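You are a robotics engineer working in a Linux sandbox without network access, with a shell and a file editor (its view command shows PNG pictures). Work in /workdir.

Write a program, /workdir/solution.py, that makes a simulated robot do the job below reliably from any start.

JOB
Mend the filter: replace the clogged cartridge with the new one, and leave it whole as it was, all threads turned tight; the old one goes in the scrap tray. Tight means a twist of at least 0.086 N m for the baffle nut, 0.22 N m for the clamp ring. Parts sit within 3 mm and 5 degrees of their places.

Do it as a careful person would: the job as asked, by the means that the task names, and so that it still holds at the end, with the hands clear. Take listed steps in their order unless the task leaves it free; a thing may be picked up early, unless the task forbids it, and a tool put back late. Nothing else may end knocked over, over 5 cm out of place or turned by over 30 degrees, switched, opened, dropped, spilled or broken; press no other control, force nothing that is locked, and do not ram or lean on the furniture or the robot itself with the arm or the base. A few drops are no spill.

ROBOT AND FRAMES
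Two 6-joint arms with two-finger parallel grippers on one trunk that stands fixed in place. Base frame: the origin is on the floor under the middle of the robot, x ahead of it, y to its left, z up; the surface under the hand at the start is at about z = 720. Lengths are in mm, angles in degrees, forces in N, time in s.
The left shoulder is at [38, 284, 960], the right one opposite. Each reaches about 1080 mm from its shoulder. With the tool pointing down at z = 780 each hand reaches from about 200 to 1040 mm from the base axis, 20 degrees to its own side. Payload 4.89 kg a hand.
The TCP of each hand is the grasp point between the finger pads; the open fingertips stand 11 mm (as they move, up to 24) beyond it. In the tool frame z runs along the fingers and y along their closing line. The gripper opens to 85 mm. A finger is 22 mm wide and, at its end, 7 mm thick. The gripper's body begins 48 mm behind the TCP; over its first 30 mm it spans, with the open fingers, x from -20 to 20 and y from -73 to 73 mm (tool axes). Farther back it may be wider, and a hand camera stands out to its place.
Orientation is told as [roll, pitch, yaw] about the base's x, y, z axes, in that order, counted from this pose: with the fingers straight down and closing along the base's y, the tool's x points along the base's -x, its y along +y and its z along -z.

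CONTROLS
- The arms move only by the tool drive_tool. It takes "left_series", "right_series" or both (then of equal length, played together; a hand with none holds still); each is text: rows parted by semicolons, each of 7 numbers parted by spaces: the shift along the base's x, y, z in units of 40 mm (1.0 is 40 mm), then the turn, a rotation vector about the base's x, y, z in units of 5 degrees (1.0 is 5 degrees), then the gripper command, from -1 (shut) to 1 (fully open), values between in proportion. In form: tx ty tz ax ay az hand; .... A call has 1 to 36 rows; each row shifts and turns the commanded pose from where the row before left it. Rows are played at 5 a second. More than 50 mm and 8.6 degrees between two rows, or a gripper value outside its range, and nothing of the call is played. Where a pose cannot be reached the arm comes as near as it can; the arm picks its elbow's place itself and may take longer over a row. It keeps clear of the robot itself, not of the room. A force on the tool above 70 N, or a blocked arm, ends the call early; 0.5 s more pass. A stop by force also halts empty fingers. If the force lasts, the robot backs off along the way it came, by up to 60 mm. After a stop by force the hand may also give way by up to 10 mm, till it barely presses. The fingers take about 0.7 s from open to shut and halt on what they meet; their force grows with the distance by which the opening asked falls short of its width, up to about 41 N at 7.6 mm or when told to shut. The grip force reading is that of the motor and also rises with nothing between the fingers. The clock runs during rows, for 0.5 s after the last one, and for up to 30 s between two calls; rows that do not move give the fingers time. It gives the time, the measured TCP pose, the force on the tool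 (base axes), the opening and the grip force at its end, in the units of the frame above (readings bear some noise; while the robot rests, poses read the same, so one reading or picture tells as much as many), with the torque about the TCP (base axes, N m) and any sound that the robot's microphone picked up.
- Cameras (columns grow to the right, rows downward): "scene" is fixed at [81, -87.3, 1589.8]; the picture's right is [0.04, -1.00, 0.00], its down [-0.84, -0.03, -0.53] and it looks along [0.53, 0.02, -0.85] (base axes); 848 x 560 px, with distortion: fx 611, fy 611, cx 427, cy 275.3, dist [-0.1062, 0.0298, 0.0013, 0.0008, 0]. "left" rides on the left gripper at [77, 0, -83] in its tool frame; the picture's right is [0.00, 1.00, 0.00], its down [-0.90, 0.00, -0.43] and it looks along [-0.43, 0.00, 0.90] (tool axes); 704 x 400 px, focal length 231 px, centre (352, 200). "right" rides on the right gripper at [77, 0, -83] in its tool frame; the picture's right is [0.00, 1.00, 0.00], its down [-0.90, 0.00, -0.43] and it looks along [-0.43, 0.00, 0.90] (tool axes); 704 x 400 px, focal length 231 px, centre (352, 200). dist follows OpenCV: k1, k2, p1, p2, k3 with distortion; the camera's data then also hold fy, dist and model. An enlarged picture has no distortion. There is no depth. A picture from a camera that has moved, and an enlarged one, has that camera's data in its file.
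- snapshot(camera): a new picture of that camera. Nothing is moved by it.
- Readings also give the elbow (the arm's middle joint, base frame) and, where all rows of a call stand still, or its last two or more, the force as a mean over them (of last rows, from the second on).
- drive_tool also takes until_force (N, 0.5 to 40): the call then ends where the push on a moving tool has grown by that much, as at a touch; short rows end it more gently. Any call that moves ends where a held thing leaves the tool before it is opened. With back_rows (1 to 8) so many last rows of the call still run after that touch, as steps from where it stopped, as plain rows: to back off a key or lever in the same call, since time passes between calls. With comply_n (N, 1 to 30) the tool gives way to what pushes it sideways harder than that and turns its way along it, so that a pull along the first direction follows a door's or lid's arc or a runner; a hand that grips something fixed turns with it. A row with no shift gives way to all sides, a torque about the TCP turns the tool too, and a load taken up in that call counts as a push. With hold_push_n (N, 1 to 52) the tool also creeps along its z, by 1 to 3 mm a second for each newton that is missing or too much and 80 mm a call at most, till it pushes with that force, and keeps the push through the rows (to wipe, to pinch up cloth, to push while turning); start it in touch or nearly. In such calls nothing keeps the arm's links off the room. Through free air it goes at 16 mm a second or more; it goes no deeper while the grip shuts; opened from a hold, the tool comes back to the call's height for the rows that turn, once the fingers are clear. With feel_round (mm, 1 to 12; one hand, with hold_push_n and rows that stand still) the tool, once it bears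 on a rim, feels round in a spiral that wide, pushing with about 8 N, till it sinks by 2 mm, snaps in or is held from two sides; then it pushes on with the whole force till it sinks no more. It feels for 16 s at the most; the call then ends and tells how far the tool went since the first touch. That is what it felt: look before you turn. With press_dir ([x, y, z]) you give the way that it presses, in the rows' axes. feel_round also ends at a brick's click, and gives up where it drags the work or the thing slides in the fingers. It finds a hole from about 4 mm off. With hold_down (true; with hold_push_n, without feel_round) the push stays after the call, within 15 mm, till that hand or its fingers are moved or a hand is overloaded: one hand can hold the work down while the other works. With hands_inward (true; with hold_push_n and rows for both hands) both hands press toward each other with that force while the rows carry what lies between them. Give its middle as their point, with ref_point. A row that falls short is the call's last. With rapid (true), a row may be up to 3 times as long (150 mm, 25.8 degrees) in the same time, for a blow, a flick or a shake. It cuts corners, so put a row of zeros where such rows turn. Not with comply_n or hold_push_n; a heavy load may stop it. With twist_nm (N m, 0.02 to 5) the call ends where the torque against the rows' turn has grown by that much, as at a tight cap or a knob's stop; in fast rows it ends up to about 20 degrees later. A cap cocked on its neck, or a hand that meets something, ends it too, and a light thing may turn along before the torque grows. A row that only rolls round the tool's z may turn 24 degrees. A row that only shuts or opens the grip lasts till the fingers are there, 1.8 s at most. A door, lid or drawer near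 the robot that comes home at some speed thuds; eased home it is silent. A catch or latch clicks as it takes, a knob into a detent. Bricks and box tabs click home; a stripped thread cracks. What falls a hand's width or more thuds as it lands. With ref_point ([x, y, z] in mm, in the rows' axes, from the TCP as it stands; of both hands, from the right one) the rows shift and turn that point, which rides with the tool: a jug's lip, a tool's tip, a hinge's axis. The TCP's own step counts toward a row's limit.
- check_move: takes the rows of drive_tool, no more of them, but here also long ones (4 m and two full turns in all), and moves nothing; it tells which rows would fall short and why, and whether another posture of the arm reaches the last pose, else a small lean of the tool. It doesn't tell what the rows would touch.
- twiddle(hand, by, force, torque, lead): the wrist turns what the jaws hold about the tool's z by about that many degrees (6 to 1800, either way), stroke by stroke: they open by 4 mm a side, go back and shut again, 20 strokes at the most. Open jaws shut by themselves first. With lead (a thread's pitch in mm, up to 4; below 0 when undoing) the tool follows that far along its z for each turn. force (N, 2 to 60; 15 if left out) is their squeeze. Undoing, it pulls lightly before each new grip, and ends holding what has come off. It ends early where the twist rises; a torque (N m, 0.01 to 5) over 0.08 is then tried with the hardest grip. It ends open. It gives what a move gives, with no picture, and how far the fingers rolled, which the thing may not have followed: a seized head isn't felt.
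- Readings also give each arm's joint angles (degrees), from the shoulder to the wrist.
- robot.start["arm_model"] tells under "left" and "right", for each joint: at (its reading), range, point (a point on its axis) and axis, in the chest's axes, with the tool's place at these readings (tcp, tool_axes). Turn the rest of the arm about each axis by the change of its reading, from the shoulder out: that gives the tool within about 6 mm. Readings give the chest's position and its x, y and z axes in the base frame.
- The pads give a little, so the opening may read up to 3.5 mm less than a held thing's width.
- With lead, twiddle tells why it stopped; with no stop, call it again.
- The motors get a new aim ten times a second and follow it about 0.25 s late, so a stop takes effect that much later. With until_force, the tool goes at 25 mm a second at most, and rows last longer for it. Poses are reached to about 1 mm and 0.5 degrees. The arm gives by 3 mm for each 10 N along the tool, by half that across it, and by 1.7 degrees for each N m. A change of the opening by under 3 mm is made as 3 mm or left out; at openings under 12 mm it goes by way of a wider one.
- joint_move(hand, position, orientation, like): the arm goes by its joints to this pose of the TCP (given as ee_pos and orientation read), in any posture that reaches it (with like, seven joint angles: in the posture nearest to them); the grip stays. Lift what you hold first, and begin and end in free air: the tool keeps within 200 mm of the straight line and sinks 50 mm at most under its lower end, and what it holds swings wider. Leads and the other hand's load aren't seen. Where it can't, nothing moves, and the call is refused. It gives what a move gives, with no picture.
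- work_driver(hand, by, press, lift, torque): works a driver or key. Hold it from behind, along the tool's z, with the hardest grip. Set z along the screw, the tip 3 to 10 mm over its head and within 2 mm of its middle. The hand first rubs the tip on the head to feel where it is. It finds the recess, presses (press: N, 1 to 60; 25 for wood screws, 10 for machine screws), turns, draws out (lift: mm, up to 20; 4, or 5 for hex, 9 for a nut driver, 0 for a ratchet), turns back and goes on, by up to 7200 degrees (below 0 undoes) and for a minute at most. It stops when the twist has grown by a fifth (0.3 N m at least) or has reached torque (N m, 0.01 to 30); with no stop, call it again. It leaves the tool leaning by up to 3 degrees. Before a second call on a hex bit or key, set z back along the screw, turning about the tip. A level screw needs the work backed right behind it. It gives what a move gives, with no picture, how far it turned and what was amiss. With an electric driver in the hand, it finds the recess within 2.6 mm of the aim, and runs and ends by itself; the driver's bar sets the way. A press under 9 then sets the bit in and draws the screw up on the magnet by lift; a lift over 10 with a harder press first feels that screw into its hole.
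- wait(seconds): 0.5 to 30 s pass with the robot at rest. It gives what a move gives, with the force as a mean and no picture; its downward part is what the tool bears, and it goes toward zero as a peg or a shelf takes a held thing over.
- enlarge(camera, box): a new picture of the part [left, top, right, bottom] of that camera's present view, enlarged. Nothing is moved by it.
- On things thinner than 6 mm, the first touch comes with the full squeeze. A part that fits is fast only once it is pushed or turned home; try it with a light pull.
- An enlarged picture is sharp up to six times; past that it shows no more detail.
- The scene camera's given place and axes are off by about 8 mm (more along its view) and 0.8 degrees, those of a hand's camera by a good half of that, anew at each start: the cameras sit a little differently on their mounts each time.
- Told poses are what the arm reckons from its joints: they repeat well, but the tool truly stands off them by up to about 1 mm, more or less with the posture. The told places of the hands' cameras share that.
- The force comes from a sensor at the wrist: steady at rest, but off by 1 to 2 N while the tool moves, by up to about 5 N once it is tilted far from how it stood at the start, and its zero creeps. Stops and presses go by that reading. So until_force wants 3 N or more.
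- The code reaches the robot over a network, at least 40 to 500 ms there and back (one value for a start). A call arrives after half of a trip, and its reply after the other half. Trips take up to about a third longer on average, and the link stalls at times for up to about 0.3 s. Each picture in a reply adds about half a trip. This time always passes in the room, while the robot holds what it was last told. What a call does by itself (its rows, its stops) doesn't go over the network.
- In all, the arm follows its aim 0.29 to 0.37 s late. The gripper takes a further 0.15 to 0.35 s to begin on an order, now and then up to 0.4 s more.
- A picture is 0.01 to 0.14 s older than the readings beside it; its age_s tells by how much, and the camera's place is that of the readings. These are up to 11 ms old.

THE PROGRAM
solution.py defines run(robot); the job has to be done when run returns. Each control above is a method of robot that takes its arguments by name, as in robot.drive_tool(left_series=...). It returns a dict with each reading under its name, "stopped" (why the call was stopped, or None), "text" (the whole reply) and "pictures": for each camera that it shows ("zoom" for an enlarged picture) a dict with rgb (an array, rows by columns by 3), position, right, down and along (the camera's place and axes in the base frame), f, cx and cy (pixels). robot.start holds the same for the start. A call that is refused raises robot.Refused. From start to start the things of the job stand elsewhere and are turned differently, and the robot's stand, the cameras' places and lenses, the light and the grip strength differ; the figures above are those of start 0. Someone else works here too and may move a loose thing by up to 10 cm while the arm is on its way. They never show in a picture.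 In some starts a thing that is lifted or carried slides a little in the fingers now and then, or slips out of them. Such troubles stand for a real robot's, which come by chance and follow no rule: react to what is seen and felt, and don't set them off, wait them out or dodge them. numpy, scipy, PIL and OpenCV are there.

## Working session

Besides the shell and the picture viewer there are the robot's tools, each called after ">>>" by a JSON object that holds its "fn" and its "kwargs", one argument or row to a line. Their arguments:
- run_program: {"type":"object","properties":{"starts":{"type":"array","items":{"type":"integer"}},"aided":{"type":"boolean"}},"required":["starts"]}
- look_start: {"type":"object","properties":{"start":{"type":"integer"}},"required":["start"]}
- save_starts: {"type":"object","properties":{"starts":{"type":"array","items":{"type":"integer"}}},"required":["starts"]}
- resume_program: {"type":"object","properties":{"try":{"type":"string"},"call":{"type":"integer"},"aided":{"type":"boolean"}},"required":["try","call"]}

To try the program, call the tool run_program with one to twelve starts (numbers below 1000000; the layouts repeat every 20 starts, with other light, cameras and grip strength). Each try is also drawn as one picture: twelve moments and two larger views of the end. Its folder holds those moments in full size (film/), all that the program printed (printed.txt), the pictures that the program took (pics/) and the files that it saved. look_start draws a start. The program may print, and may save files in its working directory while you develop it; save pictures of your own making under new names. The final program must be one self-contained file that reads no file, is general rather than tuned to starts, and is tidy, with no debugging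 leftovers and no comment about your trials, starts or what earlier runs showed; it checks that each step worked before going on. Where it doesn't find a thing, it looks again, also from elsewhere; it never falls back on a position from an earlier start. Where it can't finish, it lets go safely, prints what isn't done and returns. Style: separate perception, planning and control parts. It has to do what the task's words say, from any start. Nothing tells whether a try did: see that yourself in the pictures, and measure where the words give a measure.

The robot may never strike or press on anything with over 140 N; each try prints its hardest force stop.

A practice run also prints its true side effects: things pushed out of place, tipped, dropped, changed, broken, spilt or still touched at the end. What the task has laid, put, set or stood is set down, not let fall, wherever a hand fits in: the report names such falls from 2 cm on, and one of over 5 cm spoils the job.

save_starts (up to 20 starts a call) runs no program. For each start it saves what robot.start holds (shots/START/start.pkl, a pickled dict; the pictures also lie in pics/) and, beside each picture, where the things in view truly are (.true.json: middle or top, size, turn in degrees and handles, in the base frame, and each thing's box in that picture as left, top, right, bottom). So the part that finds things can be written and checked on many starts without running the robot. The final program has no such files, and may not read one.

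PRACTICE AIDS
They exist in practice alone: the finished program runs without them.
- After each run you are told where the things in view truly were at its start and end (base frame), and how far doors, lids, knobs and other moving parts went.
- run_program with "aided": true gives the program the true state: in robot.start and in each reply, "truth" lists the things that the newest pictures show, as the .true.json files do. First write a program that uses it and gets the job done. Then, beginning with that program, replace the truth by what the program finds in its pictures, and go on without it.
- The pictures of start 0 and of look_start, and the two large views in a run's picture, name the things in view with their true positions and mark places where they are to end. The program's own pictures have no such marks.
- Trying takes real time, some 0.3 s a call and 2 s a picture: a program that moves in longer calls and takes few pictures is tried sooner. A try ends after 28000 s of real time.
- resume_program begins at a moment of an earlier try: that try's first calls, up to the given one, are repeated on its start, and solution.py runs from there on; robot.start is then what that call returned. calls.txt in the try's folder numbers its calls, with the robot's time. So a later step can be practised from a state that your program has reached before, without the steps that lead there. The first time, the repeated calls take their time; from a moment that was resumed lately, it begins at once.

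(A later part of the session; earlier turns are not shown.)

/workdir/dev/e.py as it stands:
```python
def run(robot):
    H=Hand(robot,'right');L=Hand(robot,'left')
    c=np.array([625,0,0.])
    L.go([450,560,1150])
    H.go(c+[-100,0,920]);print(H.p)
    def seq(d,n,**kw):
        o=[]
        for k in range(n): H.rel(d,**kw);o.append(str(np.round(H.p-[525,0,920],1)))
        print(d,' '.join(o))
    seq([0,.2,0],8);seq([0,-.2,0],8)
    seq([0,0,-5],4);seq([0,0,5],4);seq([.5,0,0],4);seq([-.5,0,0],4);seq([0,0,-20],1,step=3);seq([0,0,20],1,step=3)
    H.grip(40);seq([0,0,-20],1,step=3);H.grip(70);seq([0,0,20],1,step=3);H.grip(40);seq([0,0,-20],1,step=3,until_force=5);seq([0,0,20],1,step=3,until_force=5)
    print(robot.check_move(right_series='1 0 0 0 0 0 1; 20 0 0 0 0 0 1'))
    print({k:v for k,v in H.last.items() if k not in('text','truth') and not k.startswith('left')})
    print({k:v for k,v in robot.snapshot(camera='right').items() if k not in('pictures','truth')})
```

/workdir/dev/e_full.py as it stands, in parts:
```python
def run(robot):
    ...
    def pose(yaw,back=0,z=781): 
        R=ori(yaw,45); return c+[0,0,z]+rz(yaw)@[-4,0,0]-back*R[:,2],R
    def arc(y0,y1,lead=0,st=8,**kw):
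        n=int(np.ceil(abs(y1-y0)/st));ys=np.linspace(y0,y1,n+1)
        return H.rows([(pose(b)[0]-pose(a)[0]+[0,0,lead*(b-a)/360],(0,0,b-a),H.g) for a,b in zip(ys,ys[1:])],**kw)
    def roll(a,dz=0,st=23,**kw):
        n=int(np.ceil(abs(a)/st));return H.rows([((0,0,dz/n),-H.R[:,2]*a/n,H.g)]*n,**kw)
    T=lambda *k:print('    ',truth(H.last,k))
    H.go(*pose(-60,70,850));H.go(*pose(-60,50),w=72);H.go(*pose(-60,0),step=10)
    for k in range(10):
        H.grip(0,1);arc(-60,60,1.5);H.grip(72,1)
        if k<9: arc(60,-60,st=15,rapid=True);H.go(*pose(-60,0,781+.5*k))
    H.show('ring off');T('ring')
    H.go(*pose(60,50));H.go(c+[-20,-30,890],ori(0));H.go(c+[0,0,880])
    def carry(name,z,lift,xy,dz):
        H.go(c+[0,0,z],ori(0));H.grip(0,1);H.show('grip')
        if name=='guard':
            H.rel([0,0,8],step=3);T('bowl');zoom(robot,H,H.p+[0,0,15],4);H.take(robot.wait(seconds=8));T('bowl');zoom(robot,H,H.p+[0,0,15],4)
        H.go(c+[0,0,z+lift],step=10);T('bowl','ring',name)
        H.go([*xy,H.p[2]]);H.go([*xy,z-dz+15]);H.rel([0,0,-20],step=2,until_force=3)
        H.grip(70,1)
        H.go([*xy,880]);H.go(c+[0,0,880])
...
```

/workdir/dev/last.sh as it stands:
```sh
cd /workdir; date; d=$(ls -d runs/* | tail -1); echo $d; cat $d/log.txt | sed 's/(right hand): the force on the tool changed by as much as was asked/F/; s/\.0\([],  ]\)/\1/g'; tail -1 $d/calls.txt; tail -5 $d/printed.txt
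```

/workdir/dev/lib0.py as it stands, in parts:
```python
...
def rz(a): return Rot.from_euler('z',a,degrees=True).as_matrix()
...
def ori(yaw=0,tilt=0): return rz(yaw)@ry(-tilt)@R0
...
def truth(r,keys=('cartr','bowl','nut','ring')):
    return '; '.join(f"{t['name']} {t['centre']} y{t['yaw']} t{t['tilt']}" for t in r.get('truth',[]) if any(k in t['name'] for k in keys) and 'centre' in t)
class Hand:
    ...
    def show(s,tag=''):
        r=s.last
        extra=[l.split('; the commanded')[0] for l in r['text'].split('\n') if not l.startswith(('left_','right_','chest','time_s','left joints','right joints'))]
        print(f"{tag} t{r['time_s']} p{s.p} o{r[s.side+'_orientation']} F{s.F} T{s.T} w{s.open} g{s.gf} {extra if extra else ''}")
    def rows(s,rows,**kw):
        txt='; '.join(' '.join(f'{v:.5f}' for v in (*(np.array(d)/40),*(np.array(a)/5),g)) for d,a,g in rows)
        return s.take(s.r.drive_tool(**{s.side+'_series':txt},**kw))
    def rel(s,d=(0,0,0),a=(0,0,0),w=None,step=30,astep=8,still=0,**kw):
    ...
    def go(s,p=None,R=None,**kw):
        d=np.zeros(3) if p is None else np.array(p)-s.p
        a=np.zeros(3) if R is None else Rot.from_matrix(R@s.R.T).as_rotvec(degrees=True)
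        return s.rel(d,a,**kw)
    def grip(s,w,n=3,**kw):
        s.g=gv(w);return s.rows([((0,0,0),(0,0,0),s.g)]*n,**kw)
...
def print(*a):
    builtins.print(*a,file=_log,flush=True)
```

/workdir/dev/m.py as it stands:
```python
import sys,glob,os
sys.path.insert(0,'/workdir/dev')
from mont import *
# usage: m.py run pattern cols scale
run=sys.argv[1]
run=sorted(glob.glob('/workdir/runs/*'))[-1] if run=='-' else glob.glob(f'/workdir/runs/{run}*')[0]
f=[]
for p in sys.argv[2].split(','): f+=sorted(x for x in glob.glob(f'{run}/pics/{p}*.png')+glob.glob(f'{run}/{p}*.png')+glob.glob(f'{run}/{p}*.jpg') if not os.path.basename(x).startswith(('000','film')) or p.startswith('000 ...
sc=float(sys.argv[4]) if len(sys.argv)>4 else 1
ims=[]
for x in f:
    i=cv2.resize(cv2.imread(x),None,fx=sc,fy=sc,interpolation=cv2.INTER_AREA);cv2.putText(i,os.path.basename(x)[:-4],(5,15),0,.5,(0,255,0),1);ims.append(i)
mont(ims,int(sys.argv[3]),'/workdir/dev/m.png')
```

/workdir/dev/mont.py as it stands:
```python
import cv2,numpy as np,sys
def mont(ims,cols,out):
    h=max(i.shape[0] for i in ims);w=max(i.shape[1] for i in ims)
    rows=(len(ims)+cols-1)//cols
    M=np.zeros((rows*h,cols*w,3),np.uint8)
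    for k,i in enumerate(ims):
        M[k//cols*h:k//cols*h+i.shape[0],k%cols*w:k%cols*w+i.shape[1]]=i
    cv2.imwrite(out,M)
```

```bash
cd /workdir; for d in $(ls -d runs/* | tail -2); do stat -c '%y' $d/log.txt $d/pics/000_scene.png; cat $d/log.txt; done
```

```text
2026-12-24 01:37:44.293533277 +0000
1970-01-01 00:00:00.000000000 +0000
[524.6  -1.1 920.3]
[0, 0.2, 0] [-0.3 -0.7  0.2] [-0.3 -0.7  0.3] [-0.3 -0.7  0.2] [-0.3  0.3  0.1] [-0.2  0.2  0.3] [-0.2  0.2  0.2] [-0.2  0.2  0.3] [-0.5  1.1  0.4]
[0, -0.2, 0] [-0.5  1.1  0.4] [-0.4  0.2  0.5] [-0.4  0.1  0.4] [-0.4  0.1  0.4] [-0.4  0.1  0.4] [-0.4  0.1  0.4] [-0.2 -0.8  0.5] [-0.3 -0.6  0.4]
[0, 0, -5] [-0.2 -0.6 -4.5] [-0.2 -0.5 -9.7] [ -0.3  -0.7 -14.7] [ -0.2  -0.7 -19.8]
[0, 0, 5] [ -0.4  -0.7 -14.5] [-0.2 -0.6 -9.5] [-0.3 -0.6 -4.5] [-0.2 -0.8  0.5]
[0.5, 0, 0] [-0.2 -0.8  0.6] [ 0.5 -0.6  0.5] [ 0.5 -0.6  0.5] [ 1.8 -0.4  0.5]
[-0.5, 0, 0] [ 1.8 -0.4  0.5] [ 0.7 -0.7  0.7] [ 0.7 -0.7  0.7] [-0.2 -0.9  0.5]
[0, 0, -20] [ -0.2  -0.7 -19.7]
[0, 0, 20] [-0.5 -0.8  0.2]
[0, 0, -20] [ -0.3  -0.7 -20.1]
[0, 0, 20] [-0.4 -0.8  0.3]
[0, 0, -20] [ -0.2  -0.8 -20.3]
[0, 0, 20] [-0.5 -0.9  0.5]
{'stopped': None, 'text': 'right hand would fall short: row 2 (row 2: joint 3 at its end (1 is at the shoulder); short by 505.0 mm and 0.0 degrees; no clear posture reaches the last pose from here)', 'right hand would fall short': 'row 2 (row 2: joint 3 at its end (1 is at the shoulder); short by 505.0 mm and 0.0 degrees; no clear posture reaches the last pose from here)', 'pictures': {}}
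{'stopped': None, 'time_s': 59.5, 'right_ee_pos': [524.5, -0.9, 920.5], 'right_orientation': [0.1, 0.0, 0.0], 'right_force': [0.0, -0.3, -0.6], 'right_wrist_torque': [0.04, -0.01, -0.03], 'right_opening': 39.6, 'right_grasp_force': 0.0, 'right_joint angles': [29.7, 23.2, 0.0, 95.5, 118.8, 90.0, 29.7], 'right_elbow': [202.2, -331.0, 1351.0], "right joints allow a turn about the tool's z of": [140.0, -200.0], 'chest position': [0.1, -0.1, 960.1], 'chest axes': [[1.0, 0.0, 0.0], [0.0, 1.0, 0.0], [0.0, 0.0, 1.0]], 'pictures': {}}
{'stopped': None, 'text': 'taken', 'taken': ''}
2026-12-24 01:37:46.097533196 +0000
1970-01-01 00:00:00.000000000 +0000
[525.   -0.5 920.2]
[0, 0.2, 0] [-0.4 -0.4  0.3] [-0.4 -0.4  0.3] [0.4 0.4 0.2] [0.5 0.3 0.3] [-0.5  1.2  0.2] [-0.5  1.2  0.2] [-0.5  1.2  0.2] [-0.5  1.2  0.2]
[0, -0.2, 0] [-0.5  1.2  0.2] [-0.5  1.2  0.2] [-0.5  1.2  0.2] [-0.5  1.2  0.2] [-0.5  1.2  0.2] [0.5 0.6 0.1] [0.4 0.6 0.1] [-0.2 -0.4  0.1]
[0, 0, -5] [-0.1 -0.2 -4.5] [-0.1 -0.4 -9.8] [ -0.2  -0.4 -14.3] [  0.   -0.3 -19.7]
[0, 0, 5] [ -0.4  -0.4 -14.3] [-0.3 -0.2 -9.1] [-0.3 -0.3 -4.5] [-0.3 -0.5  0.7]
[0.5, 0, 0] [-0.3 -0.5  0.8] [ 1.1 -0.4  0.8] [ 0.8 -0.1  0.9] [ 2.1 -0.2  0.7]
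[-0.5, 0, 0] [ 1.2 -0.2  0.5] [ 1.3 -0.3  0.4] [0.7 0.4 0.7] [-0.1 -0.3  0.6]
[0, 0, -20] [  0.1  -0.  -19.9]
[0, 0, 20] [-0.1 -0.1  0.3]
[0, 0, -20] [  0.2  -0.3 -19.6]
[0, 0, 20] [ 0.1 -0.1  0.1]
[0, 0, -20] [  0.2   0.  -19.7]
[0, 0, 20] [ 0.3 -0.2  0.5]
{'stopped': None, 'text': 'right hand would fall short: row 2 (row 2: joint 3 at its end (1 is at the shoulder); short by 506.0 mm and 0.0 degrees; no clear posture reaches the last pose from here)', 'right hand would fall short': 'row 2 (row 2: joint 3 at its end (1 is at the shoulder); short by 506.0 mm and 0.0 degrees; no clear posture reaches the last pose from here)', 'pictures': {}}
{'stopped': None, 'time_s': 62.6, 'right_ee_pos': [525.3, -0.2, 920.5], 'right_orientation': [0.0, -0.1, 0.2], 'right_force': [0.1, -0.6, -0.2], 'right_wrist_torque': [0.08, -0.01, -0.02], 'right_opening': 40.0, 'right_grasp_force': 0.1, 'right_joint angles': [29.7, 23.3, 0.0, 95.4, 118.7, 90.1, 29.6], 'right_elbow': [201.9, -331.0, 1350.1], "right joints allow a turn about the tool's z of": [140.0, -200.0], 'chest position': [-0.0, -0.0, 960.1], 'chest axes': [[1.0, 0.0, 0.0], [0.0, 1.0, 0.0], [0.0, 0.0, 1.0]], 'pictures': {}}
{'stopped': None, 'text': 'taken', 'taken': ''}
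```

```bash
cd /workdir; python3 - <<'E'
e=open('dev/e_full.py').read()
e=e.replace("    H.go(*pose(-60,70,850));","    L.go([450,560,1150]);H.go(c+[-80,0,920]);H.go(*pose(-60,70,850));")
e=e.replace("H.grip(72,1)\n","H.grip(72,1)\n        if k==0: H.show('opened')\n")
e=e.replace("    H.show('ring off');T('ring')\n","    H.show('ring off');T('ring');assert '770' in truth(H.last,['ring'])\n")
e=e.replace("H.go(c+[0,0,z+lift],step=10);","H.go(c+[0,0,z+lift],step=10,until_force=15);")
e+='''
    for k in range(12):
        H.grip(0,1);H.rel([0,0,-1.5 if k<2 else 0]);r=arc(60,-60,1.5,twist_nm=.3);H.show('ring');T('ring','bowl')
        if r['stopped']: break
        H.grip(72,1);arc(-60,60,st=15,rapid=True);H.go(*pose(60,0,782))
'''
open('dev/e.py','w').write(e)
E
cat dev/lib0.py dev/e.py > solution.py
```

```text
(no output)
```

>>> {"fn": "run_program", "kwargs": {
  "starts": [10],
  "aided": true
}}

```text
start 10: the program ran to its end; ended at 612 s after 285 calls; force stops 0; side effects: af ring is still touched; picture: runs/011_start10/film.png
truly, at the start (base frame, mm): new cartridge middle [639.0, -129.0, 736.0], turned -155.0 degrees; filter bowl middle [625.0, 0.0, 804.0], turned -90.0 degrees; bowl guard middle [625.0, 0.0, 802.0], turned -90.0 degrees; baffle nut middle [625.0, 0.0, 812.0], turned -90.0 degrees; clamp ring middle [625.0, 0.0, 766.0], turned -90.0 degrees; clogged cartridge middle [625.0, 0.0, 787.0], turned -90.0 degrees; scrap tray top [655.0, 145.0, 724.0], turned -90.0 degrees; dimmer knob middle [605.0, 252.0, 728.0], turned -90.0 degrees; panel switch middle [513.0, 315.0, 733.0], turned -95.0 degrees; dimmer module middle [695.0, 248.0, 740.0], turned -84.0 degrees; opal cover middle [582.0, 375.0, 727.0],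 turned -87.0 degrees; scrap tray middle [655.0, 145.0, 732.0], turned -90.0 degrees; opal cover middle [640.0, 375.0, 727.0], turned -92.0 degrees; driver box middle [515.0, 410.0, 735.0], turned -86.0 degrees; light bar middle [698.0, 375.0, 731.0], turned -92.0 degrees; light bar middle [750.0, 375.0, 731.0], turned -88.0 degrees
truly, at the end (base frame, mm): new cartridge middle [625.0, 0.0, 787.0], turned -158.0 degrees; filter bowl middle [625.0, 0.0, 804.0], turned -83.0 degrees; bowl guard middle [625.0, 0.0, 802.0], turned -90.0 degrees; baffle nut middle [625.0, 0.0, 812.0], turned 136.0 degrees; clamp ring middle [625.0, 0.0, 766.0], turned 17.0 degrees; clogged cartridge middle [655.0, 144.0, 740.0], turned -90.0 degrees; scrap tray top [655.0, 145.0, 724.0], turned -90.0 degrees; scrap tray middle [655.0, 145.0, 732.0], turned -90.0 degrees; air filter leaflet middle [876.0, 41.0, 853.0], turned -89.0 degrees; dimmer knob middle [605.0, 252.0, 728.0], turned -90.0 degrees; dimmer module middle [695.0, 248.0, 740.0], turned -84.0 degrees; panel switch middle [513.0, 315.0, 733.0], turned -95.0 degrees; opal cover middle [640.0, 375.0, 727.0], turned -92.0 degrees; opal cover middle [582.0, 375.0, 727.0], turned -87.0 degrees; light bar middle [698.0, 375.0, 731.0], turned -92.0 degrees; light bar middle [750.0, 375.0, 731.0], turned -88.0 degrees
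```

```bash
cd /workdir; bash dev/last.sh; python3 dev/m.py - '[0-9]' 3 .8
```

```text
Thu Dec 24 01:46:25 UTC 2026
runs/011_start10
opened t20.7 p[623.6  -2.7 780.6] o[0.4, -44.9, 59.8] F[-0.6  0.4 -0.8] T[ 0.04 -0.07 -0.15] w72 g0.1 
ring off t121.7 p[622.8  -4.2 784.8] o[-0.3, -45, 59.9] F[-0.4  0.6 -0.6] T[ 0.   -0.05 -0.13] w72.4 g0.1 
     clamp ring [625, 0, 770] y31 t0
grip t130.5 p[624.6   0.1 821.9] o[0.1, -0.2, 0.1] F[ 0.1 -0.6 -0.3] T[0.05 0.02 0.01] w43.9 g21.6 
     filter bowl [625, 0, 812] y-90 t0; bowl guard [625, 0, 810] y-90 t0
     filter bowl [625, 0, 812] y-90 t0; bowl guard [625, 0, 810] y-90 t0
     filter bowl [625, 1, 804] y-90 t0; bowl guard [625, 0, 899] y-90 t0; clamp ring [625, 0, 863] y31 t0
grip t160.7 p[624.    0.3 819.2] o[0.1, -0.2, 0.1] F[ 0.  -0.4  0.2] T[0.05 0.   0.02] w38.7 g22.2 
     filter bowl [626, 0, 871] y-90 t0; bowl guard [500, 60, 755] y-90 t0; clamp ring [501, 60, 728] y31 t0
turned t184 p[624.9   0.6 833.8] o[0.2, 0.2, 160.1] F[-0.1  3.5 -0.4] T[ 0.09  0.03 -0.02] w21.6 g22.1 
     baffle nut [625, 0, 813] y-152 t0
turned t194.9 p[624.6   0.6 835. ] o[0.1, 0.4, 160.1] F[-0.8 -0.8  0.6] T[ 0.15  0.03 -0.02] w21.2 g21.8 
     baffle nut [625, 0, 814] y146 t0
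turned t205 p[624.8   0.4 836.4] o[0, 0.4, 159.8] F[ 0.3  0.2 -3.2] T[ 0.09 -0.02 -0.02] w21.2 g21.6 
     baffle nut [625, 0, 814] y86 t0
turned t215.3 p[624.8   0.6 837.8] o[0.1, 0.4, 160.1] F[-0.4  3.4 -0.4] T[ 0.07  0.01 -0.03] w21.2 g22 
     baffle nut [625, 0, 815] y25 t0
turned t226 p[624.7   0.6 839.6] o[0.1, 0.6, 160.2] F[-0.4  2.6 -0.2] T[ 0.11 -0.02 -0.02] w21.2 g22 
     baffle nut [625, 0, 816] y-35 t0
turned t236.1 p[624.5   0.6 840.6] o[0.3, 0.5, 160.2] F[-3.1  2.6  0. ] T[ 0.24  0.06 -0.03] w21.2 g22 
     baffle nut [625, 0, 817] y-95 t0
pull t237.5 p[624.4   0.6 840.6] o[0.3, 0.5, 160.3] F[-1.7  3.5 -6.3] T[ 0.28 -0.02 -0.01] w21.2 g22 
     baffle nut [625, 0, 817] y-95 t0
turned t248.1 p[624.8   0.4 844.3] o[0.1, 0.4, 159.9] F[-0.4  0.9 -2.7] T[ 0.14 -0.03 -0.01] w21.2 g21.6 
     baffle nut [625, 0, 818] y-155 t0
pull t249.5 p[624.8   0.4 844.3] o[0.2, 0.4, 159.9] F[ 1.   3.8 -7.8] T[ 0.12 -0.05  0.01] w21.2 g21.6 
     baffle nut [625, 0, 818] y-155 t0
turned t260.2 p[624.5   0.3 848.7] o[0.1, 0.3, 160] F[-0.7 -0.1 -0.3] T[0.12 0.   0.01] w21.2 g22 
     baffle nut [625, 0, 819] y145 t0
pull t261.7 p[624.8   0.5 850.6] o[0.1, 0.3, 159.9] F[ 0.1 -0.3 -0.3] T[ 0.05  0.01 -0.01] w21.2 g22 
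     baffle nut [625, 0, 821] y145 t1
lift t264.5 p[625.3   0.4 870.9] o[0.1, 0.3, 159.9] F[-0.3 -0.4 -1. ] T[ 0.07 -0.05 -0.01] w21.2 g21.8 
     baffle nut [626, 0, 841] y145 t1; clogged cartridge [625, 0, 787] y-90 t0
nut down t272.2 p[ 540.4 -130.1  758.4] o[-0.1, -0.1, 0.1] F[-0.3 -0.5  0.2] T[ 0.08 -0.06  0.02] w21.2 g22.1 ['stopped in row 6 F']
     baffle nut [541, -130, 729] y-15 t0
old t282.5 p[625.5  -0.  804.6] o[-0.1, -0.1, 0.1] F[-0.1 -0.8 -0.1] T[ 0.1  -0.02  0.02] w24.1 g21.7 
lift t285.4 p[625.3   0.2 854.4] o[-0.1, -0.1, 0.1] F[-0.1 -0.3 -0.9] T[ 0.03 -0.02 -0.01] w24.1 g22.1 
     clogged cartridge [625, 0, 837] y-90 t0
old down t291.1 p[656.2 144.6 757.5] o[-0.1, -0.1, 0.1] F[ 0.  -0.4 -0.1] T[ 0.06 -0.02  0.01] w24.1 g21.8 ['stopped in row 9 F']
     clogged cartridge [655, 144, 740] y-90 t0
new t303.2 p[ 638.4 -129.1  753.7] o[-0.2, -0.1, 0.1] F[-0.3 -0.9  0.5] T[ 0.11 -0.04  0.01] w24.1 g21.9 
over t306.7 p[626.7  -0.2 855.4] o[-0.2, -0.1, 0.1] F[-0.4 -0.7 -0.5] T[ 0.1  -0.09  0.  ] w24.1 g21.6 
     new cartridge [627, -1, 838] y-155 t0
in t311.8 p[625.5  -0.  804.2] o[-0.1, 0, 0.1] F[-3.5 -0.5  1.7] T[0.1  0.   0.01] w23.7 g21.9 ['stopped in row 19 F']
     new cartridge [625, 0, 787] y-158 t0
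push t313.6 p[625.5   0.1 804.2] o[-0.1, 0, 0.1] F[-3.4 -0.4  1. ] T[ 0.07 -0.01  0.02] w23.7 g21.9 ['stopped in row 4 F']
     new cartridge [625, 0, 787] y-158 t0
nut t322.8 p[ 539.7 -130.   749. ] o[-0.1, 0, 0.1] F[-0.1 -0.5 -0.4] T[ 0.07 -0.02  0.01] w21.2 g22.3 
     baffle nut [541, -130, 729] y-15 t0
over t328.7 p[626.7   0.4 849.3] o[-0.1, 0.1, 150.6] F[-0.1 -0.4 -0.5] T[ 0.05 -0.03  0.  ] w21.2 g21.9 
     baffle nut [627, 0, 829] y136 t0
on t330.9 p[625.9  -0.1 838.7] o[-0.2, 0.1, 150.6] F[-0.4 -0.8 -0.3] T[ 0.06 -0.03  0.02] w21.2 g21.9 ['stopped in row 8 F']
     baffle nut [625, 0, 818] y138 t0
turn t336.1 p[625.7   1.4 837.7] o[-0.2, 0, -139.3] F[-2.6  2.2 -2.8] T[-0.02 -0.09  0.  ] w21.2 g21.4 
     baffle nut [625, 0, 817] y-153 t0
turn t349.4 p[626.3   1.7 837.9] o[-0.1, -0.1, -139.3] F[-1.2  3.7 -0.6] T[ 0.25 -0.07  0.02] w22 g21.4 
     baffle nut [625, 0, 816] y-84 t0
turn t363.1 p[625.7   1.  837.2] o[-0.4, -0.7, -139.6] F[-3.   0.7  0.1] T[0.15 0.09 0.01] w21.6 g21.7 
     baffle nut [625, 0, 815] y-10 t0
turn t378.2 p[626.2   1.4 836.9] o[-0.5, -1.1, -139.2] F[0.1 1.8 0. ] T[ 0.23 -0.06  0.02] w21.2 g21.8 
     baffle nut [625, 0, 815] y57 t0
turn t392 p[626.    1.3 836.4] o[-0.4, -0.6, -139.6] F[-1.9  3.8 -0.4] T[0.17 0.04 0.  ] w22 g22.1 
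     baffle nut [625, 0, 814] y126 t0
turn t406.8 p[626.    0.9 835.5] o[-1, -1.1, -139.4] F[-2.3  1.8 -0.5] T[0.08 0.06 0.03] w21.6 g21.5 
     baffle nut [625, 0, 813] y-161 t0
turn t420.1 p[626.1   1.1 835.3] o[-1, -0.6, -139.7] F[-1.9  1.8 -0.5] T[ 0.15 -0.01  0.01] w21.2 g21.3 
     baffle nut [625, 0, 812] y-93 t0
turn t431.1 p[626.1   0.5 835. ] o[0.6, 1, 14.9] F[ 4.2  0.9 -0.3] T[ 0.05 -0.02  0.02] w21.6 g21.8 ['stopped in row 11 (right hand): the torque grew by the amount asked']
     baffle nut [625, 0, 812] y142 t0
more t433.8 p[626.1   0.4 835. ] o[0.6, 1.1, 13.9] F[ 5.2  0.6 -0.6] T[ 0.04 -0.17  0.01] w21.6 g22.1 
     baffle nut [625, 0, 812] y141 t0
more t436.4 p[626.    0.4 835. ] o[0.6, 1.2, 11.3] F[ 4.6 -0.2 -0.5] T[ 0.14 -0.16  0.  ] w21.6 g22 
     baffle nut [625, 0, 812] y140 t0
more t439.1 p[625.3   0.2 835.1] o[0.7, 1.6, 8] F[ 2.2  1.  -0.6] T[-0.03 -0.18  0.  ] w21.6 g21.9 
     baffle nut [625, 0, 812] y140 t0
more t441.7 p[625.1   0.2 835.1] o[0.6, 1.4, 4.9] F[ 3.1  0.  -0.3] T[ 0.02 -0.09  0.01] w21.6 g21.5 
     baffle nut [625, 0, 812] y137 t0
more t444.5 p[624.9   0.2 835.1] o[0.4, 1.4, 2.1] F[ 2.9  0.2 -0.5] T[ 0.03 -0.2   0.03] w21.2 g21.8 
     baffle nut [625, 0, 812] y136 t0
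open t446.3 p[624.1   0.  835. ] o[0.4, 1.4, 2.1] F[-0.3 -0.2 -0.2] T[ 0.02 -0.05  0.01] w50.8 g0 
bowl on t462.3 p[625.3   0.3 819.9] o[0.2, 0.1, -0.3] F[-0.7 -0.8  0.7] T[ 0.1  -0.07  0.01] w38.4 g21.5 ['stopped in row 18 F']
     filter bowl [626, 0, 805] y-84 t0
side t464.7 p[625.5   0.  820.6] o[0.3, 0.4, -0.4] F[-0.7  0.  -0.8] T[ 0.03 -0.09  0.01] w38.4 g21.9 ['stopped in row 3 F']
     filter bowl [626, 0, 805] y-84 t1
side t467.1 p[624.3   0.  820.1] o[0.4, 0.2, -0.4] F[ 0.  -0.5 -0.7] T[ 0.07 -0.03  0.02] w38.4 g21.7 ['stopped in row 3 F']
     filter bowl [625, 0, 805] y-84 t0
     filter bowl [625, 0, 804] y-83 t0
over t481 p[624.8   0.7 919.8] o[0.4, 0.2, -0.4] F[-0.6 -0.5 -1.4] T[ 0.05 -0.11  0.02] w43.9 g21.8 
     filter bowl [625, 0, 804] y-83 t0; bowl guard [626, 0, 900] y-90 t0; clamp ring [626, 1, 864] y31 t0
guard on t487 p[624.8   0.3 822.3] o[0.4, 0.2, -0.4] F[-0.4 -0.6  0.6] T[ 0.08 -0.04  0.02] w43.9 g21.3 ['stopped in row 26 F']
     filter bowl [625, 0, 804] y-83 t0; bowl guard [626, 0, 802] y-90 t0; clamp ring [625, 0, 770] y31 t0
     filter bowl [625, 0, 804] y-83 t0; bowl guard [626, 0, 802] y-90 t0; clamp ring [625, 0, 770] y31 t0
ring t503.5 p[622.8   3.7 781.9] o[0.7, -45, -60.4] F[-0.9  2.9  3.9] T[0.12 0.06 0.02] w58 g21.9 
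     filter bowl [625, 0, 804] y-83 t0; bowl guard [625, 0, 802] y-90 t0; clamp ring [625, 0, 770] y-90 t0
ring t515.5 p[622.6   3.7 781.1] o[0.4, -44.6, -59.7] F[-2.6  2.3  3.4] T[0.03 0.02 0.03] w58 g21.5 
     filter bowl [625, 0, 804] y-83 t0; bowl guard [625, 0, 802] y-90 t0; clamp ring [625, 0, 769] y149 t0
ring t527.5 p[622.7   3.9 780.9] o[0, -44.7, -59.9] F[-2.4  1.2  1.3] T[0.07 0.01 0.03] w58.4 g21.9 
     filter bowl [625, 0, 804] y-83 t0; bowl guard [625, 0, 802] y-90 t0; clamp ring [625, 0, 769] y28 t0
ring t540.2 p[622.7   4.2 781.2] o[0.2, -44.8, -59.8] F[-0.8  2.3 -2.3] T[0.08 0.   0.05] w57.6 g22.1 
     filter bowl [625, 0, 804] y-83 t0; bowl guard [625, 0, 802] y-90 t0; clamp ring [625, 0, 768] y-92 t0
ring t554.1 p[622.9   3.3 780.7] o[0.8, -45.2, -60.6] F[-1.4 -2.2  1.3] T[0.09 0.05 0.03] w58.4 g21.9 
     filter bowl [625, 0, 804] y-83 t0; bowl guard [625, 0, 802] y-90 t0; clamp ring [625, 0, 768] y148 t0
ring t566.5 p[623.    3.2 780.9] o[0.6, -45, -60.3] F[-1.3 -1.8  1.3] T[ 0.18 -0.24  0.04] w58.4 g21.9 
     filter bowl [625, 0, 804] y-83 t0; bowl guard [625, 0, 802] y-90 t0; clamp ring [625, 0, 767] y27 t0
ring t578.3 p[623.    3.3 781.1] o[0.8, -44.9, -60.2] F[-2.3  0.3  0.9] T[ 0.05 -0.02  0.03] w57.6 g22 
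     filter bowl [625, 0, 804] y-83 t0; bowl guard [625, 0, 802] y-90 t0; clamp ring [625, 0, 767] y-94 t0
ring t590.4 p[622.6   3.7 781.7] o[0.5, -45.1, -60.1] F[-2.6  0.9  1.3] T[0.04 0.01 0.02] w58.4 g21.2 
     filter bowl [625, 0, 804] y-83 t0; bowl guard [625, 0, 802] y-90 t0; clamp ring [625, 0, 766] y147 t0
ring t602.5 p[623.    3.1 780.7] o[0.4, -44.8, -59.5] F[1.5 1.  1.3] T[ 0.11 -0.26  0.29] w58.4 g21.2 
     filter bowl [625, 0, 804] y-83 t0; bowl guard [625, 0, 802] y-90 t0; clamp ring [625, 0, 766] y26 t0
ring t612 p[622.3  -2.9 781.5] o[0.6, -45, 51.1] F[-1.6  0.6 -0.7] T[ 0.06  0.04 -0.61] w57.6 g21.7 ['stopped in row 3 (right hand): the torque grew by the amount asked']
     filter bowl [625, 0, 804] y-83 t0; bowl guard [625, 0, 802] y-90 t0; clamp ring [625, 0, 766] y17 t0
285 612.0 s drive_tool
```

View /workdir/dev/m.png

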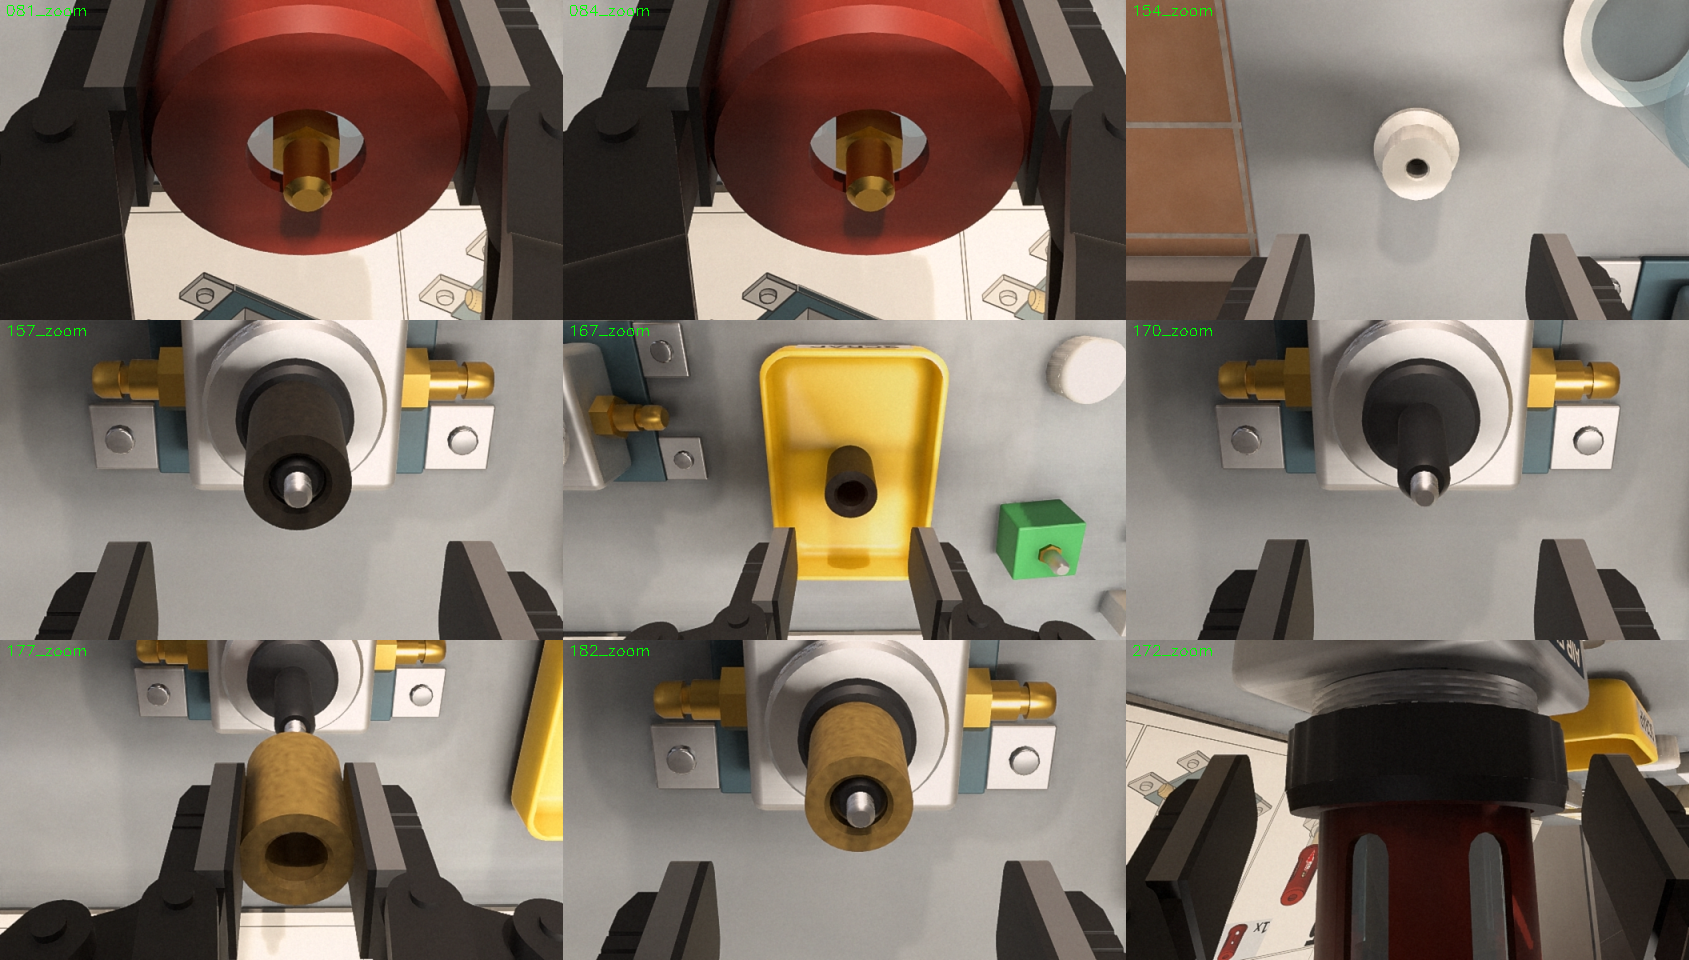

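```bash
cd /workdir; cp dev/e.py dev/e_full.py; cat >> dev/lib0.py <<'E'
def setup(robot,g=None):
    global H,L,c,pose,arc,roll,T,yawof
    H=Hand(robot,'right',g);L=Hand(robot,'left')
    c=np.array([*[t for t in robot.start['truth'] if t['name']=='clogged cartridge'][0]['centre'][:2],0.])
    def pose(yaw,back=0,z=781): 
        R=ori(yaw,45); return c+[0,0,z]+rz(yaw)@[-4,0,0]-back*R[:,2],R
    def arc(y0,y1,lead=0,st=8,**kw):
        n=int(np.ceil(abs(y1-y0)/st));ys=np.linspace(y0,y1,n+1)
        return H.rows([(pose(b)[0]-pose(a)[0]+[0,0,lead*(b-a)/360],(0,0,b-a),H.g) for a,b in zip(ys,ys[1:])],**kw)
    def roll(a,dz=0,st=23,**kw):
        n=int(np.ceil(abs(a)/st));return H.rows([((0,0,dz/n),-H.R[:,2]*a/n,H.g)]*n,**kw)
    T=lambda *k:print('    ',truth(H.last,k))
    yawof=lambda n:[t['yaw'] for t in H.last['truth'] if n in t['name']][0]
E
cat > dev/e.py <<'E'
def run(robot):
    setup(robot)
    L.go([450,560,1150]);H.go(c+[-80,0,1000]);H.go(*pose(-20,70,850));H.go(*pose(-20,50),w=72);H.go(*pose(-20,0),step=10)
    H.rel(still=3);H.show('free');H.grip(0,1);H.show('grip')
    y=-20;o=[]
    def step(d,n,**kw):
        nonlocal y
        o=[]
        for k in range(n):
            r=arc(y,y+d,**kw);y+=d;o.append(f"{y}/{r['right_orientation'][2]}/{yawof('ring'):.0f}:{H.T[2]}"+('*'+r['text'].split('\n')[-1] if r['stopped'] or 'sound' in r['text'] else ''))
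        print(' '.join(o))
    step(2,12,st=1);step(-2,30,st=1);H.show();step(-10,3,st=2);H.show();step(2,20,st=1);H.show()
E
cat dev/lib0.py dev/e.py > solution.py; grep -n -E "^[0-9]+ (12[5-9]|13[01])\." runs/011*/calls.txt
```

```text
55:55 125.8 s drive_tool
56:56 127.0 s drive_tool
57:57 128.2 s drive_tool
58:58 130.5 s drive_tool
```

>>> {"fn": "run_program", "kwargs": {
  "starts": [0],
  "aided": true
}}

```text
start 0: the program ran to its end; ended at 96 s after 72 calls; force stops 0; side effects: af ring is still touched; picture: runs/012_start0/film.png
truly, at the start (base frame, mm): new cartridge middle [434.0, -23.0, 736.0], turned -64.0 degrees; filter bowl middle [583.0, -89.0, 804.0], turned -135.0 degrees; bowl guard middle [583.0, -89.0, 802.0], turned -135.0 degrees; clamp ring middle [583.0, -89.0, 766.0], turned -135.0 degrees; clogged cartridge middle [583.0, -89.0, 787.0], turned -135.0 degrees; scrap tray top [707.0, -7.0, 724.0], turned -135.0 degrees; air filter leaflet middle [868.0, -243.0, 853.0], turned -122.0 degrees; panel switch middle [727.0, 213.0, 733.0], turned -140.0 degrees; dimmer knob middle [747.0, 104.0, 728.0], turned -135.0 degrees; driver box middle [796.0, 279.0, 735.0], turned -131.0 degrees; opal cover middle [818.0, 207.0, 727.0], turned -132.0 degrees; scrap tray middle [707.0, -7.0, 732.0], turned -135.0 degrees; opal cover middle [859.0, 166.0, 727.0], turned -137.0 degrees; dimmer module middle [808.0, 37.0, 740.0], turned -129.0 degrees; light bar middle [900.0, 125.0, 731.0], turned -137.0 degrees
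truly, at the end (base frame, mm): filter bowl middle [583.0, -88.0, 804.0], turned -135.0 degrees; bowl guard middle [583.0, -89.0, 802.0], turned -135.0 degrees; baffle nut middle [583.0, -89.0, 812.0], turned -135.0 degrees; clamp ring middle [583.0, -89.0, 766.0], turned -130.0 degrees; clogged cartridge middle [583.0, -89.0, 787.0], turned -135.0 degrees; scrap tray top [707.0, -7.0, 724.0], turned -135.0 degrees; scrap tray middle [707.0, -7.0, 732.0], turned -135.0 degrees; dimmer knob middle [747.0, 104.0, 728.0], turned -135.0 degrees; dimmer module middle [808.0, 37.0, 740.0], turned -129.0 degrees; air filter leaflet middle [868.0, -243.0, 853.0], turned -122.0 degrees; panel switch middle [727.0, 213.0, 733.0], turned -140.0 degrees; opal cover middle [859.0, 166.0, 727.0], turned -137.0 degrees; opal cover middle [818.0, 207.0, 727.0], turned -132.0 degrees; light bar middle [900.0, 125.0, 731.0], turned -137.0 degrees; light bar middle [937.0, 88.0, 731.0], turned -133.0 degrees; driver box middle [796.0, 279.0, 735.0], turned -131.0 degrees
```

```bash
cd /workdir; bash dev/last.sh
```

```text
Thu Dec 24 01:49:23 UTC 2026
runs/012_start0
free t13.7 p[578.7 -87.4 781.2] o[0.2, -44.9, -19.9] F[-2.8 -0.4  1.4] T[ 0.09 -0.11  0.13] w72 g0.1 
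grip t15.9 p[578.9 -86.5 781.5] o[0.3, -44.9, -19.9] F[-2.5  2.9  1.5] T[ 0.05 -0.06  0.05] w58.3 g40.8 
-18/-18.1/-133:0.04 -16/-16.2/-131:0.08 -14/-13.9/-129:0.1 -12/-11.9/-127:0.07 -10/-9.9/-125:0.08 -8/-8.2/-124:0.1 -6/-6.0/-121:0.06 -4/-3.9/-119:0.05 -2/-1.9/-117:0 0/0.2/-115:0 2/2.2/-113:0.01 4/4.2/-111:-0.02
2/2.5/-113:0.04 0/0.1/-115:0.03 -2/-1.6/-117:0.03 -4/-3.9/-119:0.11 -6/-5.7/-121:0.13 -8/-7.6/-123:0.1 -10/-9.5/-125:0.12 -12/-11.6/-127:0.18 -14/-13.5/-129:0.22 -16/-15.7/-131:0.27 -18/-17.4/-133:0.18 -20/-19.4/-135:0.32 -22/-21.3/-137:0.3 -24/-23.3/-139:0.37 -26/-25.4/-141:0.43 -28/-27.3/-143:0.46 -30/-29.3/-145:0.55 -32/-31.1/-147:0.65 -34/-32.9/-149:0.47 -36/-34.8/-151:0.73 -38/-36.6/-152:0.82 -40/-38.3/-154:0.87 -42/-40.2/-156:1 -44/-42.4/-158:0.77 -46/-44.2/-160:1.26 -48/-46.2/-161:1.29 -50/-48.0/-162:1.43 -52/-50.4/-162:1.09 -54/-52.5/-162:1.07 -56/-54.7/-162:0.87
 t66.2 p[580.1 -84.1 781.2] o[0.6, -44.8, -54.7] F[-0.5  2.1  1.1] T[ 0.22 -0.21  0.87] w58.3 g40.1 
-66/-64.1/-163:1.34 -76/-74.7/-164:1.07 -86/-84.6/-165:0.91
 t71.6 p[582.5 -83.8 781.8] o[0.5, -45, -84.6] F[1.5 2.5 1.5] T[ 0.25 -0.02  0.91] w57.6 g38.6 
-84/-84.9/-165:-0.32 -82/-84.1/-165:-0.87 -80/-82.1/-164:-0.95 -78/-80.2/-163:-0.92 -76/-77.9/-161:-0.69 -74/-75.8/-159:-0.7 -72/-73.4/-157:-0.52 -70/-71.4/-155:-0.3 -68/-69.3/-152:-0.12 -66/-67.0/-150:-0.24 -64/-65.0/-148:-0.23 -62/-62.8/-146:-0.14 -60/-61.1/-144:-0.08 -58/-59.1/-142:-0.04 -56/-57.1/-140:-0.03 -54/-54.9/-138:0.05 -52/-52.8/-136:0.05 -50/-51.1/-134:0.09 -48/-48.9/-132:0.13 -46/-47.0/-130:0.15
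 t95.8 p[580.8 -86.1 781.4] o[0.9, -45, -47] F[ 7.6 -3.9  1. ] T[ 0.36 -0.38  0.15] w58 g39.5 
72 95.8 s drive_tool
```

```bash
cd /workdir; cat > dev/e.py <<'E'
def run(robot):
    setup(robot,-1)
    H.rel([0,0,-2],step=1);H.show('press');T('bowl')
    roll(20,st=4);H.show('twist');T('bowl');roll(-20,st=4);T('bowl')
    H.rel([0,0,8],step=3);H.show('lift');T('bowl')
    for d in ([2,0,0],[-4,0,0],[2,0,0],[0,2,0],[0,-4,0],[0,2,0]):
        H.rel(d,step=1);H.show('side');T('bowl')
    for k in range(5):
        H.rel([0,0,2],step=3,still=10);H.show('lift');T('bowl')
E
cat dev/lib0.py dev/e.py > solution.py
```

```text
(no output)
```

>>> {"fn": "resume_program", "kwargs": {
  "try": "011_start10",
  "call": 58,
  "aided": true
}}

```text
start 10: the program ran to its end; ended at 160 s after 15 calls; force stops 0; side effects: af guard is still touched; picture: runs/013_start10/film.png
truly, at the start (base frame, mm): new cartridge middle [639.0, -129.0, 736.0], turned -155.0 degrees; filter bowl middle [625.0, 0.0, 804.0], turned -90.0 degrees; bowl guard middle [625.0, 0.0, 802.0], turned -90.0 degrees; baffle nut middle [625.0, 0.0, 812.0], turned -90.0 degrees; clamp ring middle [625.0, 0.0, 766.0], turned -90.0 degrees; clogged cartridge middle [625.0, 0.0, 787.0], turned -90.0 degrees; scrap tray top [655.0, 145.0, 724.0], turned -90.0 degrees; dimmer knob middle [605.0, 252.0, 728.0], turned -90.0 degrees; panel switch middle [513.0, 315.0, 733.0], turned -95.0 degrees; dimmer module middle [695.0, 248.0, 740.0], turned -84.0 degrees; opal cover middle [582.0, 375.0, 727.0], turned -87.0 degrees; scrap tray middle [655.0, 145.0, 732.0], turned -90.0 degrees; opal cover middle [640.0, 375.0, 727.0], turned -92.0 degrees; driver box middle [515.0,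 410.0, 735.0], turned -86.0 degrees; light bar middle [698.0, 375.0, 731.0], turned -92.0 degrees; light bar middle [750.0, 375.0, 731.0], turned -88.0 degrees
truly, at the end (base frame, mm): new cartridge middle [639.0, -129.0, 736.0], turned -155.0 degrees; filter bowl middle [625.0, 0.0, 804.0], turned -90.0 degrees; bowl guard middle [625.0, 0.0, 819.0], turned -91.0 degrees; baffle nut middle [625.0, 0.0, 812.0], turned -90.0 degrees; clamp ring middle [625.0, 0.0, 782.0], turned 27.0 degrees; clogged cartridge middle [625.0, 0.0, 787.0], turned -90.0 degrees; scrap tray top [655.0, 145.0, 724.0], turned -90.0 degrees; scrap tray middle [655.0, 145.0, 732.0], turned -90.0 degrees; air filter leaflet middle [876.0, 41.0, 853.0], turned -89.0 degrees; dimmer knob middle [605.0, 252.0, 728.0], turned -90.0 degrees; dimmer module middle [695.0, 248.0, 740.0], turned -84.0 degrees; panel switch middle [513.0, 315.0, 733.0], turned -95.0 degrees; opal cover middle [640.0, 375.0, 727.0], turned -92.0 degrees; opal cover middle [582.0, 375.0, 727.0], turned -87.0 degrees; light bar middle [698.0, 375.0, 731.0], turned -92.0 degrees; light bar middle [750.0, 375.0, 731.0], turned -88.0 degrees
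```

```bash
cd /workdir; bash dev/last.sh
```

```text
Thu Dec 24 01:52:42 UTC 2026
runs/013_start10
press t131.8 p[624.7  -0.  821.8] o[0.1, -0.2, 0.1] F[-0.9 -1.1  4. ] T[0.08 0.03 0.  ] w43.9 g21.5 
     filter bowl [625, 0, 804] y-90 t0; bowl guard [625, 0, 802] y-90 t0
twist t133.6 p[625.2   0.2 821.8] o[0.1, -0.2, 19.8] F[-0.7 -1.1  4.1] T[ 0.08 -0.05 -0.03] w43.9 g21.8 
     filter bowl [626, 0, 804] y-70 t0; bowl guard [626, 0, 802] y-70 t0
     filter bowl [626, 0, 804] y-90 t0; bowl guard [626, 0, 802] y-90 t0
lift t136.9 p[624.4   0.1 827.8] o[0.1, -0.2, 0] F[ 0.  -0.4 -1.9] T[0.06 0.02 0.  ] w43.9 g22 
     filter bowl [625, 0, 810] y-90 t0; bowl guard [625, 0, 808] y-90 t0
side t138.1 p[626.2  -0.  828.4] o[0.2, -0.2, 0] F[-1.8  1.  -1.6] T[0.04 0.04 0.  ] w43.9 g21.2 
     filter bowl [627, 0, 811] y-90 t0; bowl guard [627, 0, 809] y-90 t0
side t139.7 p[623.7  -0.1 828.3] o[0.2, -0.3, 0] F[ 2.5  0.5 -1.6] T[ 0.1  -0.18  0.01] w43.9 g21.7 
     filter bowl [625, 0, 804] y-90 t0; bowl guard [624, 0, 809] y-90 t0
side t140.9 p[624.8   0.  827.9] o[0.1, 0, 0] F[-0.3 -0.3 -1.4] T[ 0.05 -0.06  0.  ] w43.9 g22.3 
     filter bowl [625, 0, 804] y-90 t0; bowl guard [625, 0, 808] y-90 t0
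side t142.2 p[625.1   1.6 827.7] o[-0.1, 0, 0] F[ 0.2 -2.4 -1.2] T[-0.05 -0.06  0.  ] w43.9 g21.8 
     filter bowl [625, 0, 805] y-90 t0; bowl guard [625, 1, 808] y-90 t0
side t143.8 p[625.  -1. 828.] o[0.4, 0, 0] F[-0.5  2.9 -1.3] T[ 0.16 -0.04 -0.01] w43.9 g22.1 
     filter bowl [625, 0, 805] y-91 t0; bowl guard [625, -1, 808] y-91 t0
side t145 p[624.5  -0.  827.6] o[0.1, 0, 0] F[-0.3 -0.1 -1. ] T[ 0.01 -0.04  0.  ] w43.9 g21.5 
     filter bowl [625, 0, 804] y-90 t0; bowl guard [625, 0, 808] y-91 t0
lift t148.1 p[624.7  -0.1 830.5] o[0.1, 0, 0] F[-0.1 -0.3 -1. ] T[ 0.03 -0.01 -0.01] w43.9 g22 
     filter bowl [625, 0, 804] y-90 t0; bowl guard [625, 0, 811] y-91 t0
lift t151.1 p[624.8  -0.  832.2] o[0.1, 0, 0] F[ 0.  -0.5 -1. ] T[0.07 0.   0.  ] w43.9 g21.5 
     filter bowl [625, 0, 804] y-90 t0; bowl guard [625, 0, 813] y-91 t0
lift t154.1 p[624.9  -0.1 833.9] o[0.1, 0, 0] F[-0.3 -0.6 -1.2] T[ 0.07 -0.03 -0.01] w43.9 g21.2 
     filter bowl [625, 0, 804] y-90 t0; bowl guard [625, 0, 814] y-91 t0
lift t157.2 p[624.8  -0.1 836.5] o[0.1, 0, 0] F[-0.4 -0.2 -1.1] T[ 0.02 -0.05 -0.01] w43.9 g21.6 
     filter bowl [625, 0, 804] y-90 t0; bowl guard [625, 0, 817] y-91 t0
lift t160.2 p[624.8  -0.2 838.2] o[0.1, 0, 0] F[-0.4 -0.1 -1.2] T[ 0.   -0.06 -0.02] w43.9 g22.1 
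     filter bowl [625, 0, 804] y-90 t0; bowl guard [625, 0, 819] y-91 t0
73 160.2 s drive_tool
```

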